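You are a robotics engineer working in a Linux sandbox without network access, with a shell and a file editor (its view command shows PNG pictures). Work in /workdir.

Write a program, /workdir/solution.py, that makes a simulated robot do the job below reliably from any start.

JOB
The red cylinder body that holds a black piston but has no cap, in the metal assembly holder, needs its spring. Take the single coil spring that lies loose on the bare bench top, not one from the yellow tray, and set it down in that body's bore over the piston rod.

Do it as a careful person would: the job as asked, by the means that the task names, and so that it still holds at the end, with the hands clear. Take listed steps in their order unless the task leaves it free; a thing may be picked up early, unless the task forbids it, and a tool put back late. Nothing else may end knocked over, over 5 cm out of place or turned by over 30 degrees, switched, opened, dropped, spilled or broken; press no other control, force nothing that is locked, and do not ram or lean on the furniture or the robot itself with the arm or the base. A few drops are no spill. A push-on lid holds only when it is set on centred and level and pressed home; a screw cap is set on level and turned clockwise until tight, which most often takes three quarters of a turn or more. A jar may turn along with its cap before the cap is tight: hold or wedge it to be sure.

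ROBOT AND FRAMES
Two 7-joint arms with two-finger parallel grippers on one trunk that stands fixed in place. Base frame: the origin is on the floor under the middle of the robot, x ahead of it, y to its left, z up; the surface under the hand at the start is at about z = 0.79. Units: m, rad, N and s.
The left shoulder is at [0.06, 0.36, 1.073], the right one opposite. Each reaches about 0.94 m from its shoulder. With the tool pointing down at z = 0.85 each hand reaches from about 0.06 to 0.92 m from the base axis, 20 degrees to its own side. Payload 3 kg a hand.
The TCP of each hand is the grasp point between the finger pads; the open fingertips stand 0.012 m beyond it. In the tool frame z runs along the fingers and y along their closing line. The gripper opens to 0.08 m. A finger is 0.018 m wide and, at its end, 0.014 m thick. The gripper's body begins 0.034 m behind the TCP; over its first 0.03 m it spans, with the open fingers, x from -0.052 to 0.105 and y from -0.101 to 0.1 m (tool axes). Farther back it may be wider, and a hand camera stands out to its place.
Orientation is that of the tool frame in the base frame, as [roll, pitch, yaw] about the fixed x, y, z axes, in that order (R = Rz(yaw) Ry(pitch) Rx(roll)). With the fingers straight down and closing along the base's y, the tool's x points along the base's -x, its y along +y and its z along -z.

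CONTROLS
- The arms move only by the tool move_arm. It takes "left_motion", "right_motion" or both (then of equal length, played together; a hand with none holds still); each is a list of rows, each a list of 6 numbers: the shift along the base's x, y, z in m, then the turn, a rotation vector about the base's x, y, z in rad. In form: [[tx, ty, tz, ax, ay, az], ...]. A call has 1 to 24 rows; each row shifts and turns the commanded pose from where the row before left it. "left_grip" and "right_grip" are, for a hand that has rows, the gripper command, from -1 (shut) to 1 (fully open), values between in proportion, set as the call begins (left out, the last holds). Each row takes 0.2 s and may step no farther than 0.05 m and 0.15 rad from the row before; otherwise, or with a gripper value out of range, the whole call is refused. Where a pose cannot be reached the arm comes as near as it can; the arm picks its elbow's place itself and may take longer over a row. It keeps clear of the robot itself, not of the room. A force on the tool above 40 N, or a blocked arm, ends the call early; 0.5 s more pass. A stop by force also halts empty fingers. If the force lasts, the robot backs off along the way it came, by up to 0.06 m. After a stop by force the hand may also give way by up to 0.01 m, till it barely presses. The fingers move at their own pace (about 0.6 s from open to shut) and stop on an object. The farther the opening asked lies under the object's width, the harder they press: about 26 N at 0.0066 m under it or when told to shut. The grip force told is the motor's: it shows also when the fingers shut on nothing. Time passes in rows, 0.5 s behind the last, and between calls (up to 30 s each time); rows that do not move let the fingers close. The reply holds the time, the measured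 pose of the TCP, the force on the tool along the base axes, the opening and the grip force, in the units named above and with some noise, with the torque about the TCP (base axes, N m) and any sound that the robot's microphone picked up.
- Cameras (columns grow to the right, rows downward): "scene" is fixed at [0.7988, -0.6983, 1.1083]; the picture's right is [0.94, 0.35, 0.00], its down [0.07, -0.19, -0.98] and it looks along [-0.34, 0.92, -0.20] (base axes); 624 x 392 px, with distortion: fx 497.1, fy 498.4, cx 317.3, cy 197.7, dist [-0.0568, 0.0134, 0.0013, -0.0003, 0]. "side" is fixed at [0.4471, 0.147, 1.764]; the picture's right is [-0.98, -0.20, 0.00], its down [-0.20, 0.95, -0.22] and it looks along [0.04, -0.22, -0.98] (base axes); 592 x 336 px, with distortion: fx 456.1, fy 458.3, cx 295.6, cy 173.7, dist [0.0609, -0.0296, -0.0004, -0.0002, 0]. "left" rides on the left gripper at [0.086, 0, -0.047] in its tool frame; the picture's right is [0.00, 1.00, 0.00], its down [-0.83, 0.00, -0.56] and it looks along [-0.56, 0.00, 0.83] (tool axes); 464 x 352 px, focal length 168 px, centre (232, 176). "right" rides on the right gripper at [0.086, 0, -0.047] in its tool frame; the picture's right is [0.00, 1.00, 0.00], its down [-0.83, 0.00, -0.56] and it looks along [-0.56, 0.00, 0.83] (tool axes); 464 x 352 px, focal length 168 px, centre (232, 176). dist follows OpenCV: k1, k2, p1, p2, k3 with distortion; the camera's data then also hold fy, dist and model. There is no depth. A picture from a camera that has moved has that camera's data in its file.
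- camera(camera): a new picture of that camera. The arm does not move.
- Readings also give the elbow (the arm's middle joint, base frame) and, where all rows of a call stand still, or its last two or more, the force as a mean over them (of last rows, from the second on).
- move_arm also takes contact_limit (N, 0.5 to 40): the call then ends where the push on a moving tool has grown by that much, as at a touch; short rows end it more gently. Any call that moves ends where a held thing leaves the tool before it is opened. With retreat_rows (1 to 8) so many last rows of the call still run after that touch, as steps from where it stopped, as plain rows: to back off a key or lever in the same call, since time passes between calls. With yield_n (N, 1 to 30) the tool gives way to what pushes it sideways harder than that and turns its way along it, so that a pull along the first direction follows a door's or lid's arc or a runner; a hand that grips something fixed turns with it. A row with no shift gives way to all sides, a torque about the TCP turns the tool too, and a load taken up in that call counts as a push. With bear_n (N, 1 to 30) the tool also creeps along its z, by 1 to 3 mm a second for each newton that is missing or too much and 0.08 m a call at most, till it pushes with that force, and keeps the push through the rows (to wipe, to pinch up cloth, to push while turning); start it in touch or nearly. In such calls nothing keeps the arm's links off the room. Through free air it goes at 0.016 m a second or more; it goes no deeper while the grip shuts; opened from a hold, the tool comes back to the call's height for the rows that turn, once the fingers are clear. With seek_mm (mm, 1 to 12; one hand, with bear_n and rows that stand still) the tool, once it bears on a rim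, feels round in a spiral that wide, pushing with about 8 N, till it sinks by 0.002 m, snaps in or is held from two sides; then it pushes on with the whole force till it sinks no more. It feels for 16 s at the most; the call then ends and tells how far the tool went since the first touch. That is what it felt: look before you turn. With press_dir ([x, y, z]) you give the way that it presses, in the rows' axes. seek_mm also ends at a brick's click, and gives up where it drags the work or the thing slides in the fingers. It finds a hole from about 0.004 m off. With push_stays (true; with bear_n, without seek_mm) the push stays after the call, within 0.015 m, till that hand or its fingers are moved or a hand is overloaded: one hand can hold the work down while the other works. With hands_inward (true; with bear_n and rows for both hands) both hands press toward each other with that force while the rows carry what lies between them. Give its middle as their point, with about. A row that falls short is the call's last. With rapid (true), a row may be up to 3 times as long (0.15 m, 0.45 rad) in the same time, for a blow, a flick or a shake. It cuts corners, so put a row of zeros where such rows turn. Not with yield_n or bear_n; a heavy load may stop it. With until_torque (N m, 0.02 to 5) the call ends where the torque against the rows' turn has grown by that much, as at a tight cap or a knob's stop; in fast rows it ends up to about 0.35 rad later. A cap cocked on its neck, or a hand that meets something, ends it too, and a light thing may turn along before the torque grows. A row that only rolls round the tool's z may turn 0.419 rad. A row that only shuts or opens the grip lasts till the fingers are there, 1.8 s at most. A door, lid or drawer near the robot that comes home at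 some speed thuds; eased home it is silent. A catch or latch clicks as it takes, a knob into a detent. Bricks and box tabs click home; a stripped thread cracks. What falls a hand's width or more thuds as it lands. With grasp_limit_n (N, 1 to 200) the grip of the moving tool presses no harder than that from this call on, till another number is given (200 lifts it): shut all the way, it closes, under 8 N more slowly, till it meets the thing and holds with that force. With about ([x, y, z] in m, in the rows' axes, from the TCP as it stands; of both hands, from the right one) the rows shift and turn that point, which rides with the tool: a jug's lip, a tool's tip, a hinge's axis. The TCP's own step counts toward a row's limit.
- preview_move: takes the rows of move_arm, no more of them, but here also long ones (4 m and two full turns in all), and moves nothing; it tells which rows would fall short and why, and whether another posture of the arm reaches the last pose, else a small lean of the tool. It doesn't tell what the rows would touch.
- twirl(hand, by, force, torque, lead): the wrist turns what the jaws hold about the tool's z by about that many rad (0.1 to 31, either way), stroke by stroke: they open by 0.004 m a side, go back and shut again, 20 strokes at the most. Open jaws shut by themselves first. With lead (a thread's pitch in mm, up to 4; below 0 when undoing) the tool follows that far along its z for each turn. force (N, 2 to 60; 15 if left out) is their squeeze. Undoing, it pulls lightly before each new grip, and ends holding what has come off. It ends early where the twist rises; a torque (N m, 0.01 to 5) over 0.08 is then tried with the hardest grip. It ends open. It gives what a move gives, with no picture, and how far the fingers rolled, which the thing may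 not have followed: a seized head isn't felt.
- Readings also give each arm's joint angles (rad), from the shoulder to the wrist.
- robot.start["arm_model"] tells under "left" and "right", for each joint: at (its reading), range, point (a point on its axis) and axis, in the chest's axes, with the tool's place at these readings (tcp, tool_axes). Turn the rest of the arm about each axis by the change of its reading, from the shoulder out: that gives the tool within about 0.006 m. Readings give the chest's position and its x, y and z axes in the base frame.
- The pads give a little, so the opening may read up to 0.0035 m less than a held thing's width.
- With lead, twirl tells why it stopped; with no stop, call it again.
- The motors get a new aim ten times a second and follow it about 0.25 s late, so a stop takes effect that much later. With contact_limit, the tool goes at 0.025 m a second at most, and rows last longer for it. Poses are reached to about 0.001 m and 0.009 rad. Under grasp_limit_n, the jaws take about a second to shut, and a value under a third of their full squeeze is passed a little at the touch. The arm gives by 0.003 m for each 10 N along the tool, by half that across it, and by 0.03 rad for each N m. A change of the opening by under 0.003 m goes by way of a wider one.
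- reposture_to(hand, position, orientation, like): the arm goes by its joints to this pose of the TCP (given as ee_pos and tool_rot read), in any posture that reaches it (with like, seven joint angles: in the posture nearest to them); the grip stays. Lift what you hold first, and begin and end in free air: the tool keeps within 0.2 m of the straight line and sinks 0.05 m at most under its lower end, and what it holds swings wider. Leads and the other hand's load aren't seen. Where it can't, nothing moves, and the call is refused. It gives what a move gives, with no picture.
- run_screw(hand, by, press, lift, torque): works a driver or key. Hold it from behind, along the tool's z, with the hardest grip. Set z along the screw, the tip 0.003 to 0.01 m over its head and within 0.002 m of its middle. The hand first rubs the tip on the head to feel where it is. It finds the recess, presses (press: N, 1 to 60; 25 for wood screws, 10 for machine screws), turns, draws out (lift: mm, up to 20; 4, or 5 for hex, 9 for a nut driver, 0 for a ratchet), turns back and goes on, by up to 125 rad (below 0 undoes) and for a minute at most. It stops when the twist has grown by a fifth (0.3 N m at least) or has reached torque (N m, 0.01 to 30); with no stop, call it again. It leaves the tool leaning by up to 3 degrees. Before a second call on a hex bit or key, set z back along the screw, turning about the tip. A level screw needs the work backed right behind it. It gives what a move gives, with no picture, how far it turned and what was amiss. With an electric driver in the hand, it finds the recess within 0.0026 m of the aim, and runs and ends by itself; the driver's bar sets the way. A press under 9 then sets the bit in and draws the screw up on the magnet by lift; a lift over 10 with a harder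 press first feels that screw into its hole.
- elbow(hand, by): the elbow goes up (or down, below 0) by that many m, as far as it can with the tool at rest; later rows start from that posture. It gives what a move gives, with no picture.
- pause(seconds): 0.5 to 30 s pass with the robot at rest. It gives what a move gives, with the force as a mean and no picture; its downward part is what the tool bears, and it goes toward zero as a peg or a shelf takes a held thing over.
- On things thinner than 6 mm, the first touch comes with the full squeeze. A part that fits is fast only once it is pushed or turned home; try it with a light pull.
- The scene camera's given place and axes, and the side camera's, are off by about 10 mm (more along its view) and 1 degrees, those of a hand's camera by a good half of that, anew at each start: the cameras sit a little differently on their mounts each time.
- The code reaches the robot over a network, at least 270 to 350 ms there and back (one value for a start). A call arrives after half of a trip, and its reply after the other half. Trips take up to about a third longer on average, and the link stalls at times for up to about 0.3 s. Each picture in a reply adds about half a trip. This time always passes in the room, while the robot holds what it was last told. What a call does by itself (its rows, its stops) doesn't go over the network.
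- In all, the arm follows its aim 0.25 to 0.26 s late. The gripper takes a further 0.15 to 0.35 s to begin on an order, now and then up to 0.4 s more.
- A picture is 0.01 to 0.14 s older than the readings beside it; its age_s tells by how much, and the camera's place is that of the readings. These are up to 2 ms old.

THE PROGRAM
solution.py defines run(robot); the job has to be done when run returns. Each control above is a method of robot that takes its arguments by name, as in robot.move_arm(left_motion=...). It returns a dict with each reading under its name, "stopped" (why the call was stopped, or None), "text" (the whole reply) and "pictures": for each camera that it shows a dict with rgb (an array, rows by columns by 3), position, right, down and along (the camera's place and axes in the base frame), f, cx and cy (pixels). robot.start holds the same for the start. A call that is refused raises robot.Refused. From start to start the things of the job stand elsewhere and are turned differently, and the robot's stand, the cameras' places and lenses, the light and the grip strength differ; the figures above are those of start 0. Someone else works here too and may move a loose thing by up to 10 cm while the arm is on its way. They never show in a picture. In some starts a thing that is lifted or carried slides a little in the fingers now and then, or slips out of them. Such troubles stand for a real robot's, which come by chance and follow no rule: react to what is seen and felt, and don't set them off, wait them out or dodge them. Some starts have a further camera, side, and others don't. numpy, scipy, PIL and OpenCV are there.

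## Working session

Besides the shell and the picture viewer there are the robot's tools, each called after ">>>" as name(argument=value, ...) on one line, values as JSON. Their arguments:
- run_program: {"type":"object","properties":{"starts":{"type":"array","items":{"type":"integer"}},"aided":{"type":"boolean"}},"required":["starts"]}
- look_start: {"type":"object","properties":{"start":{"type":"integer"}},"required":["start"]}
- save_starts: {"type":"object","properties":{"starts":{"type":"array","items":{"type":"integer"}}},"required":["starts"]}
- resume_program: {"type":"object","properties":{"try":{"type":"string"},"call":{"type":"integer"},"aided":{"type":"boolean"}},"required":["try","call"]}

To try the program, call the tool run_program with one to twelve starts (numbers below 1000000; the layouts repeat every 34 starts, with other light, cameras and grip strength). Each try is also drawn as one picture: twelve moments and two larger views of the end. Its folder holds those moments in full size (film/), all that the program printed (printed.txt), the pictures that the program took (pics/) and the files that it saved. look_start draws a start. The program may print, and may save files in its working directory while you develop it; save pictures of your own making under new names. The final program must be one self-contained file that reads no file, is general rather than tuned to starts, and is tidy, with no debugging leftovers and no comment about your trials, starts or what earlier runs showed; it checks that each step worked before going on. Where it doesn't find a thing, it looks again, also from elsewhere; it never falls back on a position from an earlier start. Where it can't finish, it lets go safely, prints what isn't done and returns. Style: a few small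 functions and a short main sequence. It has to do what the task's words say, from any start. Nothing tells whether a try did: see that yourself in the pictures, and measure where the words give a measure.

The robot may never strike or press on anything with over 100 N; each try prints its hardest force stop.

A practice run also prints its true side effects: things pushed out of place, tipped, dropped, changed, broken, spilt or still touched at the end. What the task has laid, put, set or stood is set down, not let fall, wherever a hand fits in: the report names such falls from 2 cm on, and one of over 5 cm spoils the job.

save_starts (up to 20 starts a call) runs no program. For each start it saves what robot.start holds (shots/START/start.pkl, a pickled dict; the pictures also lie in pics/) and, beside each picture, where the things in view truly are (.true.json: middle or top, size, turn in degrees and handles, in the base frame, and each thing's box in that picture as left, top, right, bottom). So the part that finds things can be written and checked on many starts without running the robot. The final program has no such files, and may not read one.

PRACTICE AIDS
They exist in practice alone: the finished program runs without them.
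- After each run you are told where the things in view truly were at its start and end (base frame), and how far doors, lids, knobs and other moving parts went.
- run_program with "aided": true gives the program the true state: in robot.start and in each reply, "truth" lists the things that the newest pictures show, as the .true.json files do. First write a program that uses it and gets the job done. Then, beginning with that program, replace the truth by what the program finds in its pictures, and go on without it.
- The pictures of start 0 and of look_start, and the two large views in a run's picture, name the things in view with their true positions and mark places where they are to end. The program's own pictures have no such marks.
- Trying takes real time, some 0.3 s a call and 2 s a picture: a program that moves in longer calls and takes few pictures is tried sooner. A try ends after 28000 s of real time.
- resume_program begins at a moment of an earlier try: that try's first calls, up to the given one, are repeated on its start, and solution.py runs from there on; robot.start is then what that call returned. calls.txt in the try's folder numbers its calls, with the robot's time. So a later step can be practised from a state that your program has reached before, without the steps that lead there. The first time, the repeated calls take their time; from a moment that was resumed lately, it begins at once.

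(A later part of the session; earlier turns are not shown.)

```bash
cd /workdir && wc -l solution.py && md5sum solution.py && cat solution.py
```

```text
587 solution.py
ed47890296fea4f945e0f4e4d9da574f  solution.py
"""Pick the loose coil spring off the bench and set it into the red cylinder body's bore.

The right hand does the whole job and finds everything with its own camera.
Lengths are in metres and angles in radians, in the base frame.
"""
from collections import namedtuple
from contextlib import suppress
from copy import copy

import cv2
import numpy as np
from numpy import radians
from numpy.linalg import norm
from scipy.ndimage import gaussian_filter, map_coordinates, maximum_filter, median_filter
from scipy.optimize import least_squares, minimize
from scipy.spatial.transform import Rotation

MM = 0.001
UP = np.array([0.0, 0.0, 1.0])

# The parts.
SPRING_RADIUS, SPRING_HALF = 8.1 * MM, 8.3 * MM
BORE_WALL_RADIUS, BORE_OVER_BENCH = 10.8 * MM, 49.5 * MM
ROUGH_BENCH, SAFE_Z = 0.79, 0.94

# The station, measured from the bench point under the bore.
DUCT_X, CONVEYOR_Y = -0.265, 0.34
BARE_LOW, BARE_HIGH = np.array([-0.541, -0.435]), np.array([DUCT_X, 0.249])
CLEAR_SPOT, BEFORE_DUCT = np.array([-0.39, 0.0, 0.0]), np.array([-0.32, 0.0, 0.0])
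CARRY_HEIGHT, BODY_LOOK_HEIGHT, CLOSE_LOOK_HEIGHT = 0.05, 0.115, 0.045

# The hand. A heading is the tool's x seen from above; a lean lifts its camera side.
SHOULDER = np.array([0.06, -0.36, 1.073])
LEFT_PARK, HIGH_AND_FREE = np.array([0.35, 0.5, 1.2]), np.array([0.55, -0.15, 1.1])
LEAST_HEADING, FORWARD, LEAN = radians(150), radians(360), radians(28)
PICK_HEADINGS = radians(np.arange(210, 431, 5))
SIDEWAYS, LEAN_LOW, LEAN_HIGH = radians(270), radians(-20), radians(42)
AJAR, SHUT = -0.1, -1.0
GRIP_FORCE, TOUCH_FORCE = 20, 3
UPRIGHT_GRIP, LYING_GRIP = 22 * MM, 17 * MM

# Tool places, with heading and lean in degrees, from which the station is first seen.
OVERVIEWS = [((0.55, -0.15, 1.10), 180, 15), ((0.55, -0.12, 1.10), 225, 40), ((0.58, -0.12, 1.08), 270, 10),
             ((0.60, -0.12, 1.08), 315, 40), ((0.62, -0.10, 1.06), 360, 10), ((0.50, -0.08, 1.06), 360, 28),
             ((0.67, -0.08, 1.04), 360, 28)]
MORE_OVERVIEWS = [((0.62, 0.05, 1.12), 360, 35), ((0.65, -0.25, 1.14), 340, 25), ((0.60, -0.10, 1.16), 300, 35)]
# Camera places and tool heights in the station's measures, with heading and lean, for searching the bench.
BENCH_VIEWS = [((-0.37, -0.06, 0.22), 360, 10), ((-0.36, -0.02, 0.21), 360, 12),
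               ((-0.31, -0.22, 0.17), 180, 28), ((-0.31, 0.08, 0.17), 180, 28),
               ((-0.36, 0.02, 0.21), 360, 12), ((-0.36, -0.09, 0.22), 360, 10)]
# Steps along and across the heading, in mm, with which the spring feels for the bore.
FEELERS = [(0, 0), (1.6, 0), (-1.6, 0), (0, 1.6), (0, -1.6), (3.2, 0), (-3.2, 0), (1, 1), (-1, -1), (1, -1), (-1, 1),
           (4.8, 0), (-4.8, 0), (2.6, 1.4), (-2.6, -1.4), (2.6, -1.4), (-2.6, 1.4), (0, 0)]

Spring = namedtuple("Spring", "centre axis")  # axis: the heading of a lying spring, None if it stands


class Setback(Exception):
    """A step did not work; the job can be taken up again."""


class Unfinished(Exception):
    """The job cannot be finished."""


# ---------------------------------------------------------------- geometry

def ahead(angle):
    """Level unit vector(s) at this angle from the base's x."""
    return np.stack([np.cos(angle), np.sin(angle), np.zeros_like(angle)], -1)


def bearing(point):
    """The heading that points away from the shoulder at this place."""
    return FORWARD + np.arctan2(point[1] - SHOULDER[1], point[0] - SHOULDER[0])


def attitude(heading, lean, roll=0):
    """The tool's axes, as columns."""
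    return Rotation.from_euler("xyz", [np.pi + roll, -lean, heading]).as_matrix()


def at_height(point, z):
    return np.array([point[0], point[1], z])


def grid(centre, half_x, half_y, step):
    """Level grid of points round a centre."""
    x, y = np.meshgrid(np.arange(-half_x, half_x + step / 2, step),
                       np.arange(-half_y, half_y + step / 2, step), indexing="ij")
    return centre + np.stack([x, y, 0 * x], -1)


def best_place(score, trials):
    """The point with the highest score, refined from the best of the trial points."""
    trials = np.reshape(trials, (-1, 3))
    start = trials[score(trials).argmax()]
    free = np.eye(3)[np.ptp(trials, axis=0) > 0]
    simplex = np.vstack([np.zeros(len(free)), np.eye(len(free))]) * 0.5 * MM
    found = minimize(lambda step: -score(start + step @ free), simplex[0], method="Nelder-Mead",
                     options=dict(initial_simplex=simplex, xatol=0.02 * MM, fatol=1e-3))
    return start + found.x @ free


# ---------------------------------------------------------------- the camera

class View:
    """A picture of the hand camera, with the poses of the camera and the tool."""

    def __init__(self, picture, tcp, tool):
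        self.place = np.array(picture["position"])
        self.axes = np.column_stack([picture["right"], picture["down"], picture["along"]])
        self.lens = np.array([[picture["f"], 0, picture["cx"] - 0.5],
                              [0, picture["f"], picture["cy"] - 0.5], [0, 0, 1]])
        self.tcp, self.tool = tcp, tool
        self.rgb = np.asarray(picture["rgb"], np.float32)
        self.grey = np.log(self.rgb.mean(2) + 12)

    def corrected(self, mount):
        bias, shift, turn = mount
        self.place = self.place - bias + self.axes @ shift
        self.axes = self.axes @ Rotation.from_rotvec(turn).as_matrix()
        return self

    def pixels(self, points):
        seen = (points - self.place) @ self.axes @ self.lens.T
        return seen[..., :2] / np.maximum(seen[..., 2:], 1e-6)

    def finger_row(self):
        return self.pixels(self.tcp + self.tool @ [0.013, 0, 0.016])[1]

    def shows(self, points):
        """Which points lie in the picture, above the fingers."""
        column, row = np.moveaxis(self.pixels(points), -1, 0)
        return (column > 3) & (column < self.rgb.shape[1] - 4) & (row > 3) & (row < self.finger_row())

    def sample(self, image, points):
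        return map_coordinates(image, np.moveaxis(self.pixels(points)[..., ::-1], -1, 0), order=1, mode="nearest")

    def rings(self, image, centres, radii):
        """The image along level circles round the centres: [radius, ..., angle]."""
        spokes = ahead(np.linspace(0, 2 * np.pi, 48, endpoint=False))
        return np.array([self.sample(image, centres[..., None, :] + radius * spokes) for radius in radii])


def matched_rays(first, second):
    """Rays, in each camera's own axes, to spots of the station that both views show."""
    def from_level(view):
        return view.lens @ view.axes.T @ np.c_[np.eye(3)[:, :2], (ROUGH_BENCH + 0.02) * UP - view.place]

    def warped(image):
        return cv2.warpPerspective(image, across, image.shape[::-1], flags=cv2.INTER_CUBIC | cv2.WARP_INVERSE_MAP)

    def detail(grey):
        band = gaussian_filter(grey, 0.7) - gaussian_filter(grey, 6)
        return np.clip(128 + 40 * band / (np.sqrt(gaussian_filter(band ** 2, 8)) + 4), 0, 255).astype(np.uint8)

    across = from_level(second) @ np.linalg.inv(from_level(first))
    free = np.zeros(first.grey.shape, np.uint8)
    free[8:int(first.finger_row()) - 12, 8:-8] = 255
    one, two = first.rgb.mean(2), warped(second.rgb.mean(2))
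    here = cv2.goodFeaturesToTrack(one, 400, 0.01, 5, mask=free * (warped(free) > 250))
    if here is None:
        return np.zeros((2, 0, 3))
    one, two, flow = detail(one), detail(two), dict(winSize=(11, 11), maxLevel=2)
    there, found, error = cv2.calcOpticalFlowPyrLK(one, two, here, None, **flow)
    back, found_back, _ = cv2.calcOpticalFlowPyrLK(two, one, there, None, **flow)
    good = ((found & found_back) > 0) & (error < 14) & (norm(back - here, axis=2) < 0.3)
    pixels = np.array([here[good], cv2.perspectiveTransform(there, across)[good]])
    return np.insert(pixels, 2, 1, axis=2) @ np.linalg.inv(first.lens).T


def fit_mount(views):
    """How the camera truly sits on the hand, from the rays that must meet; None if they do not."""
    pairs = [(one, two, *matched_rays(one, two)) for k, one in enumerate(views) for two in views[k + 1:k + 4]]

    def misses(x):
        turn, pixels = Rotation.from_rotvec(x[3:]).as_matrix(), []
        for one, two, a, b in pairs:
            a, b = a @ (one.axes @ turn).T, b @ (two.axes @ turn).T
            base = two.place - one.place + (two.axes - one.axes) @ x[:3]
            slopes = np.c_[np.cross(base, b) @ one.axes[:, :2], np.cross(base, a) @ two.axes[:, :2]]
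            pixels.append(one.lens[0, 0] * (a * np.cross(base, b)).sum(1) / norm(slopes, axis=1))
        return np.concatenate(pixels)

    x = np.zeros(6)
    if len(misses(x)) < 200:
        return None
    for scale in (2, 0.25):
        x = least_squares(misses, x, loss="cauchy", f_scale=scale, x_scale=MM).x
    bias = np.linalg.lstsq(np.vstack([np.c_[np.diag([1, 1, 0]), view.tool] for view in views]),
                           np.concatenate([view.place - view.tcp for view in views]), rcond=None)[0][:3]
    return (bias, x[:3], x[3:]) if np.median(abs(misses(x))) < 0.5 else None


# ---------------------------------------------------------------- seeing the body

def spot_body(views):
    """Rough place of the low red ring with a black middle, or None."""
    points = grid(np.array([0.75, 0, ROUGH_BENCH + BORE_OVER_BENCH]), 0.3, 0.5, 2 * MM)
    radius = norm(grid(0 * UP, 0.034, 0.034, 2 * MM), axis=-1) / MM
    middle, rim, outside = (zone / zone.sum() for zone in (radius < 4.5, abs(radius - 15) < 3, abs(radius - 31) < 3))
    total = count = 0
    for view in views:
        redness = np.clip(2.5 * (view.rgb[..., 0] - view.rgb[..., 1:].max(2)) / (view.rgb[..., 0] + 30), 0, 1)
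        brightness = view.rgb.max(2) / np.percentile(view.rgb, 90)
        ring = (cv2.filter2D(view.sample(redness, points), -1, rim - outside)
                - cv2.filter2D(view.sample(brightness, points), -1, middle))
        total, count = total + ring * view.shows(points), count + view.shows(points)
    score = total / np.maximum(count, 2)
    return points.reshape(-1, 3)[score.argmax()] if score.max() > 0.5 else None


def fit_bore(views, rough):
    """Middle of the bore's mouth, from the bright top of its wall in close views, or None."""
    reds = [np.log(view.rgb[..., 0] + 12) for view in views]

    def score(centres):
        inner, wall, outer = np.concatenate([view.rings(red, centres, BORE_WALL_RADIUS + np.array([-2, 0, 2]) * MM)
                                             for view, red in zip(views, reds)], -1)
        return np.tanh(4 * (wall - np.maximum(inner, outer))).mean(-1)

    bore = best_place(score, [grid(rough + z * MM * UP, 8 * MM, 8 * MM, MM) for z in range(-8, 9, 2)])
    return bore if score(bore) > 0.3 else None


def steel_seen(view, bore):
    """How much bare steel shows inside the bore and on the red top round it."""
    steel = view.rgb[..., 1] - 0.4 * view.rgb[..., 0]
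    scale = view.rings(view.rgb[..., 0], bore + 2.5 * MM * UP, [18.5 * MM]).mean()
    inside = view.rings(steel / scale, bore, np.arange(6, 9.6, 0.5) * MM).max(0)
    round_it = view.rings(steel / scale, bore, np.arange(11.5, 16.1, 0.5) * MM).max(0)
    return np.median(inside), np.percentile(round_it, 90)


# ---------------------------------------------------------------- seeing the spring

def coil_places(view, origin, points, least):
    """Grid points on the bare bench where a spring-sized patch of curved or slanted wire shows, best first.

    The mixed derivative is blind to the bench's shading and to the station's straight edges and seams.
    """
    step = norm(points[0, 1] - points[0, 0])
    plan, blur = view.sample(view.grey, points), 0.9 * MM / step
    mixed, slope_x, slope_y = (gaussian_filter(plan, blur, order) * blur ** sum(order)
                               for order in ((1, 1), (1, 0), (0, 1)))
    wire = mixed ** 2 / (mixed ** 2 + 0.03 * (slope_x ** 2 + slope_y ** 2) + 0.004 ** 2)
    local = (points - origin)[..., :2]
    bare = ((local > BARE_LOW) & (local < BARE_HIGH)).all(-1) & view.shows(points)
    if not bare.any():
        return []
    disc = norm(grid(0 * UP, 16 * step, 16 * step, step), axis=-1) < 9.5 * MM
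    score = cv2.filter2D((wire - np.median(wire[bare])) * bare, -1, disc / disc.sum())
    peaks = (score == maximum_filter(score, round(0.02 / step))) & (score > least)
    return list(points[peaks][np.argsort(-score[peaks])])


def fit_ring(view, rough):
    """Middle of an upright spring seen from above; its wire may be darker or brighter than the bench."""
    def score(centres):
        inner, wire, outer, far = view.rings(view.grey, centres, SPRING_RADIUS + np.array([-1, 0, 1, 2]) * 2.6 * MM)
        ridge = np.maximum(wire - np.maximum(inner, outer), np.minimum(inner, outer) - wire)
        return (np.tanh(10 * ridge) + np.tanh(10 * abs(wire - outer)) - np.tanh(10 * abs(outer - far))).mean(-1)

    return best_place(score, grid(rough, 4 * MM, 4 * MM, 0.5 * MM))


def read_spring(view, origin, guess):
    """The spring near a guess, seen from straight above: a ring if it stands, stripes if it lies. Or None."""
    points = grid(guess, 0.045, 0.045, 0.6 * MM)
    near = [place for place in coil_places(view, origin, points, 0.27) if norm(place - guess) < 0.03]
    if not near:
        return None
    ring = fit_ring(view, near[0])
    plan = view.sample(view.grey, points)
    plan -= median_filter(plan, (1, 75))
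    fine, radius = abs(gaussian_filter(plan, 0.7) - gaussian_filter(plan, 2.5)), norm(points - ring, axis=-1)
    filled = fine[radius < 5.5 * MM].mean() / fine[abs(radius - SPRING_RADIUS) < 1.5 * MM].mean()
    slope = gaussian_filter(plan, 0.8, (1, 0)) + 1j * gaussian_filter(plan, 0.8, (0, 1))
    stripes = (slope ** 2 / (abs(slope) ** 2 + 0.012 ** 2))[norm(points - near[0], axis=-1) < 10 * MM].mean()
    if filled / 0.75 + abs(stripes) / 0.14 > 2:
        return Spring(near[0], np.angle(stripes) / 2)
    return Spring(ring, None)


# ---------------------------------------------------------------- the hand

class Hand:
    """The right hand: its readings, its moves and its camera."""

    def __init__(self, robot):
        self.robot = robot
        self.mount, self.camera_seat = np.zeros((3, 3)), None
        self.note(robot.start)

    def note(self, reply):
        roll, pitch, yaw = reply["right_tool_rot"]
        self.heading = (yaw - LEAST_HEADING) % (2 * np.pi) + LEAST_HEADING
        self.lean, self.roll = -pitch, roll % (2 * np.pi) - np.pi
        self.tcp, self.tool = np.array(reply["right_ee_pos"]), attitude(self.heading, self.lean, self.roll)
        self.holds = 13 * MM < reply["right_finger_gap"] < 25 * MM

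    def play(self, rows, **options):
        """Run rows; False if they were stopped."""
        for first in range(0, len(rows), 24):
            reply = self.robot.move_arm(right_motion=np.asarray(rows[first:first + 24], float).tolist(), **options)
            self.note(reply)
            if reply["stopped"]:
                return False
        return True

    def move(self, point, heading=None, lean=None, step=0.04, **options):
        """Go straight to a point, and to a heading and lean if given; False if the move was stopped."""
        start = np.array([self.heading, self.lean, self.roll])
        goal = start * [1, 1, 0] if heading is None else np.array([heading, lean, 0])
        count = int(np.ceil(max(1, norm(point - self.tcp) / step, norm(goal - start) / 0.115)))
        tools = [attitude(*angles) for angles in np.linspace(start, goal, count + 1)]
        turns = [Rotation.from_matrix(new @ old.T).as_rotvec() for old, new in zip(tools, tools[1:])]
        return self.play([[*(point - self.tcp) / count, *turn] for turn in turns], **options)

    def go(self, point, heading=None, lean=None, **options):
        """Move through free air, and make sure of getting there with what is held."""
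        held = self.holds
        arrived = self.move(point, heading, lean, **options) and norm(point - self.tcp) < 0.015
        if held and not self.holds:
            raise Setback("the spring left the fingers")
        if not arrived:
            raise Setback("the hand was stopped on its way")

    def travel(self, point, heading, lean):
        """Go to a pose by way of the safe height, unless it is close by."""
        far = norm((point - self.tcp)[:2]) > 0.08 or abs(heading - self.heading) + abs(lean - self.lean) > 0.3
        if far and self.tcp[2] < SAFE_Z - 0.01:
            self.go(at_height(self.tcp, SAFE_Z))
        if far and point[2] < SAFE_Z:
            self.go(at_height(point, SAFE_Z), heading, lean)
        self.go(point, heading, lean)

    def lower(self, point, tolerance):
        """Sink to a point in short steps, keeping right over it, or as far as the first touch."""
        for steps_left in range(20, 0, -1):
            miss = point - self.tcp
            if abs(miss[2]) < 0.8 * MM:
                break
            on_line = norm(miss[:2]) < max(tolerance, -0.1 * miss[2]) or steps_left < 7
            sink = max(miss[2], min(-6 * MM, miss[2] / 2)) if on_line else 0
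            if not self.play([[*0.35 * miss[:2], sink / 2, 0, 0, 0]] * 2, contact_limit=TOUCH_FORCE):
                break

    def grip(self, opening):
        self.play([[0] * 6], right_grip=opening, grasp_limit_n=GRIP_FORCE)

    def let_go(self):
        self.grip(AJAR)
        self.go(self.tcp + 0.04 * UP, step=0.01)

    def rest(self):
        """Lift the hand clear and bring the arm back to its first posture, which unwinds its joints."""
        self.move(at_height(self.tcp, max(self.tcp[2], SAFE_Z)))
        self.move(HIGH_AND_FREE)
        first = self.robot.start
        with suppress(self.robot.Refused):
            self.note(self.robot.reposture_to(hand="right", position=first["right_ee_pos"],
                                              orientation=first["right_tool_rot"], like=first["right_joint angles"]))

    def look(self):
        picture = self.robot.camera(camera="right")["pictures"]["right"]
        return View(picture, self.tcp, self.tool).corrected(self.mount)

    def look_from(self, place, heading, lean):
        """Take a picture with the camera straight over a place and the tool at that place's height."""
        self.travel(at_height(place - attitude(heading, lean) @ self.camera_seat, place[2]), heading, lean)
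        return self.look()


# ---------------------------------------------------------------- the job

def park_left(robot):
    step = (LEFT_PARK - robot.start["left_ee_pos"]) / 16
    reply = robot.move_arm(left_motion=[[*step.tolist(), 0, 0, 0]] * 16)
    if norm(LEFT_PARK - reply["left_ee_pos"]) > 0.1:
        raise Unfinished("the left hand could not be taken out of the way")


def find_body(hand):
    """Look round the station, learn the camera's seat on the hand, and find the red body roughly."""
    views = []
    for poses in (OVERVIEWS, MORE_OVERVIEWS, OVERVIEWS[::-1]):
        for point, heading, lean in poses:
            hand.move(np.array(point), radians(heading), radians(lean))
            views.append(hand.look())
        mount = fit_mount(views)
        if mount is None:
            continue
        fixed = [copy(view).corrected(mount) for view in views]
        body = spot_body(fixed)
        if body is not None:
            hand.mount = mount
            hand.camera_seat = np.mean([(view.place - view.tcp) @ view.tool for view in fixed], 0)
            return body
    raise Unfinished("the red body with the black piston was not found")


def bore_views(hand, bore):
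    """Pictures of the body from beyond it, from above and from before it."""
    heading, above = bearing(bore), bore + (BODY_LOOK_HEIGHT - BORE_OVER_BENCH) * UP
    return [hand.look_from(above + shift * ahead(heading), heading, LEAN) for shift in (0.045, 0, -0.045)]


def measure_bore(hand, rough):
    for sideways in (0, 0.01, -0.01):
        with suppress(Setback):
            bore = fit_bore(bore_views(hand, rough + [0, sideways, 0]), rough)
            if bore is not None:
                return bore
        hand.rest()
    raise Unfinished("the body's bore could not be made out")


def finger_reach(heading):
    """How far the open fingers stand out from the grasp point toward the cable duct."""
    return 14 * MM * abs(np.cos(heading)) + 32 * MM * abs(np.sin(heading))


def pick_heading(centre, origin, headings=PICK_HEADINGS):
    """Of these headings, the one that the arm reaches well and that keeps the hand off the station."""
    x, y = (centre - origin)[:2]
    cos, sin = np.cos(headings), np.sin(headings)
    wrist = centre - 0.175 * ahead(headings)
    hand_front = x + 0.1 * abs(sin) - np.minimum(0.03 * cos, 0.08 * cos)
    hand_left = y + 0.1 - np.minimum(0.03 * sin, 0.09 * sin)
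    faults = [0.33 - norm((wrist - SHOULDER)[:, :2], axis=1), 0.2 - wrist[:, 0], 0.1 * (headings - bearing(centre)),
              3 * (hand_front - DUCT_X), 6 * (hand_left - CONVEYOR_Y), 10 * (x + finger_reach(headings) - DUCT_X)]
    return headings[(np.maximum(faults, 0).sum(0) + 0.003 * abs(headings - FORWARD)).argmin()]


def inspect(hand, origin, guess):
    """Look straight down on a place until the spring is seen at rest there, or None."""
    heading, before = pick_heading(guess, origin), None
    for _ in range(6):
        view = hand.look_from(at_height(guess, origin[2] + CLOSE_LOOK_HEIGHT), heading, LEAN)
        spring = read_spring(view, origin, guess)
        if spring is None:
            return None
        if before and (spring.axis is None) == (before.axis is None) and norm(spring.centre - before.centre) < 2 * MM:
            return spring._replace(centre=(spring.centre + before.centre) / 2)
        before = spring if norm((spring.centre - view.place)[:2]) < 6 * MM else None
        guess = spring.centre
    return None


def find_spring(hand, origin):
    """Search the bare bench from several sides and check each likely place from close by."""
    points = grid(origin + [*(BARE_LOW + BARE_HIGH) / 2, SPRING_HALF], *(BARE_HIGH - BARE_LOW) / 2 + 0.02, MM)
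    checked = []
    for place, heading, lean in BENCH_VIEWS:
        with suppress(Setback):
            view = hand.look_from(origin + place, radians(heading), radians(lean))
            guesses = [guess for guess in coil_places(view, origin, points, 0.18)
                       if all(norm(guess - spot) > 0.012 for spot in checked)]
            checked += guesses[:1]
            if guesses and (spring := inspect(hand, origin, guesses[0])):
                return spring
    return None


def grasp(hand, point, heading, lean):
    """Come down from above with the fingers ajar, and shut them on the spring."""
    hand.travel(point + 0.038 * UP, heading, lean)
    hand.lower(point, 1.2 * MM)
    if hand.tcp[2] > point[2] + 3.5 * MM:
        raise Setback("the fingers touched something on the way down to the spring")
    hand.grip(SHUT)
    if not hand.holds:
        raise Setback("the fingers did not catch the spring")


def pick_up(hand, origin, centre, heading, lean, height):
    """Take the spring from the bench; gives the place of its foot in the tool's axes."""
    shy_of_duct = np.clip(centre[0] + finger_reach(heading) + 2 * MM - origin[0] - DUCT_X, 0, 7 * MM)
    grasp(hand, at_height(centre - [shy_of_duct, 0, 0], origin[2] + height), heading, lean)
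    return (at_height(centre, origin[2]) - hand.tcp) @ hand.tool * [1, 0, 1]


def carry_low(hand, spot, heading, lean):
    """Take the held spring to a spot on the bare bench, low enough that it could not fall far."""
    hand.go(at_height(hand.tcp, spot[2] + CARRY_HEIGHT), step=0.02)
    hand.go(spot + CARRY_HEIGHT * UP, heading, lean, step=0.02)


def put_down(hand, origin, heading, lean):
    """Set the held spring on the clear middle of the bench and let go."""
    spot = origin + CLEAR_SPOT
    carry_low(hand, spot, heading, lean)
    hand.go(spot + 0.03 * UP)
    hand.move(spot + 0.016 * UP, step=2 * MM, contact_limit=2)
    hand.let_go()


def stand_up(hand, origin, spring):
    """Lay a lying spring out in the clear or, once it is there, tip it onto its end."""
    off_x, off_y = abs(spring.centre - origin - CLEAR_SPOT)[:2]
    if off_x < 0.025 and off_y < 0.05 and abs(np.sin(spring.axis - SIDEWAYS)) < 0.4:
        heading = SIDEWAYS + np.arctan(np.tan(spring.axis - SIDEWAYS))
        pick_up(hand, origin, spring.centre + 4 * MM * ahead(heading), heading, LEAN_LOW, LYING_GRIP)
        put_down(hand, origin, SIDEWAYS, LEAN_HIGH)
    else:
        heading = pick_heading(spring.centre, origin, spring.axis + radians([270, 360, 450]))
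        pick_up(hand, origin, spring.centre, heading, LEAN, LYING_GRIP)
        put_down(hand, origin, SIDEWAYS if abs(np.cos(heading - spring.axis)) > 0.5 else FORWARD, LEAN)


def bring_into_bore(hand, bore, foot):
    """Take the spring to the bore by the shortest way over the station, and feel its foot in."""
    heading = bearing(bore)
    mouth = bore - attitude(heading, LEAN) @ foot
    carry_low(hand, bore - BORE_OVER_BENCH * UP + BEFORE_DUCT, heading, LEAN)
    hand.go(at_height(hand.tcp, mouth[2] + 0.04))
    hand.go(mouth + 0.02 * UP, heading, LEAN)
    for along, across in FEELERS:
        aim = mouth + (along * ahead(heading) + across * ahead(heading + np.pi / 2)) * MM
        hand.lower(aim - 3.2 * MM * UP, 0.6 * MM)
        if not hand.holds:
            raise Setback("the spring left the fingers")
        if hand.tcp[2] < mouth[2] - 1.3 * MM:
            return
        hand.go(hand.tcp + 3 * MM * UP)
    raise Setback("the spring did not go into the bore")


def check_seated(hand, bore):
    """Whether a ring of steel lies in the bore. A spring that is left on top of the body is taken off again."""
    inside, on_top = np.transpose([steel_seen(view, bore) for view in bore_views(hand, bore)])
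    if np.median(on_top) > 0.17:
        grasp(hand, bore + 20 * MM * UP, bearing(bore), LEAN)
        raise Setback("the spring stayed on top of the body")
    return inside.min() > 0.08


def free_hand(hand, origin):
    """Put down whatever is held, bring the arm to rest and open the fingers."""
    for _ in range(3):
        if hand.holds:
            with suppress(Setback):
                hand.travel(origin + CLEAR_SPOT + CARRY_HEIGHT * UP, SIDEWAYS, LEAN)
                put_down(hand, origin, SIDEWAYS, LEAN)
        hand.rest()
        if not hand.holds:
            return hand.grip(AJAR)
    raise Unfinished("the spring could not be put down again")


def fit_spring(hand, bore):
    """Bring the spring from the bench into the bore, starting over where a step fails."""
    origin, vain_searches = bore - BORE_OVER_BENCH * UP, 0
    for _ in range(12):
        try:
            spring = find_spring(hand, origin)
            if spring and spring.axis is not None:
                stand_up(hand, origin, spring)
                continue
            if spring:
                foot = pick_up(hand, origin, spring.centre, pick_heading(spring.centre, origin), LEAN, UPRIGHT_GRIP)
                bring_into_bore(hand, bore, foot)
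                hand.let_go()
            if check_seated(hand, bore):
                return
            vain_searches += not spring
            if vain_searches == 2:
                raise Unfinished("the spring is neither on the bare bench nor in the bore")
        except Setback as setback:
            print("Starting over:", setback)
        finally:
            free_hand(hand, origin)
    raise Unfinished("the spring could not be brought into the bore")


def run(robot):
    hand = Hand(robot)
    try:
        park_left(robot)
        hand.grip(AJAR)
        bore = measure_bore(hand, find_body(hand))
        fit_spring(hand, bore)
        print("Done: the spring sits in the bore, over the piston rod.")
    except (Setback, Unfinished, robot.Refused) as reason:
        print("Not done: the spring is not set in the bore;", reason)
```

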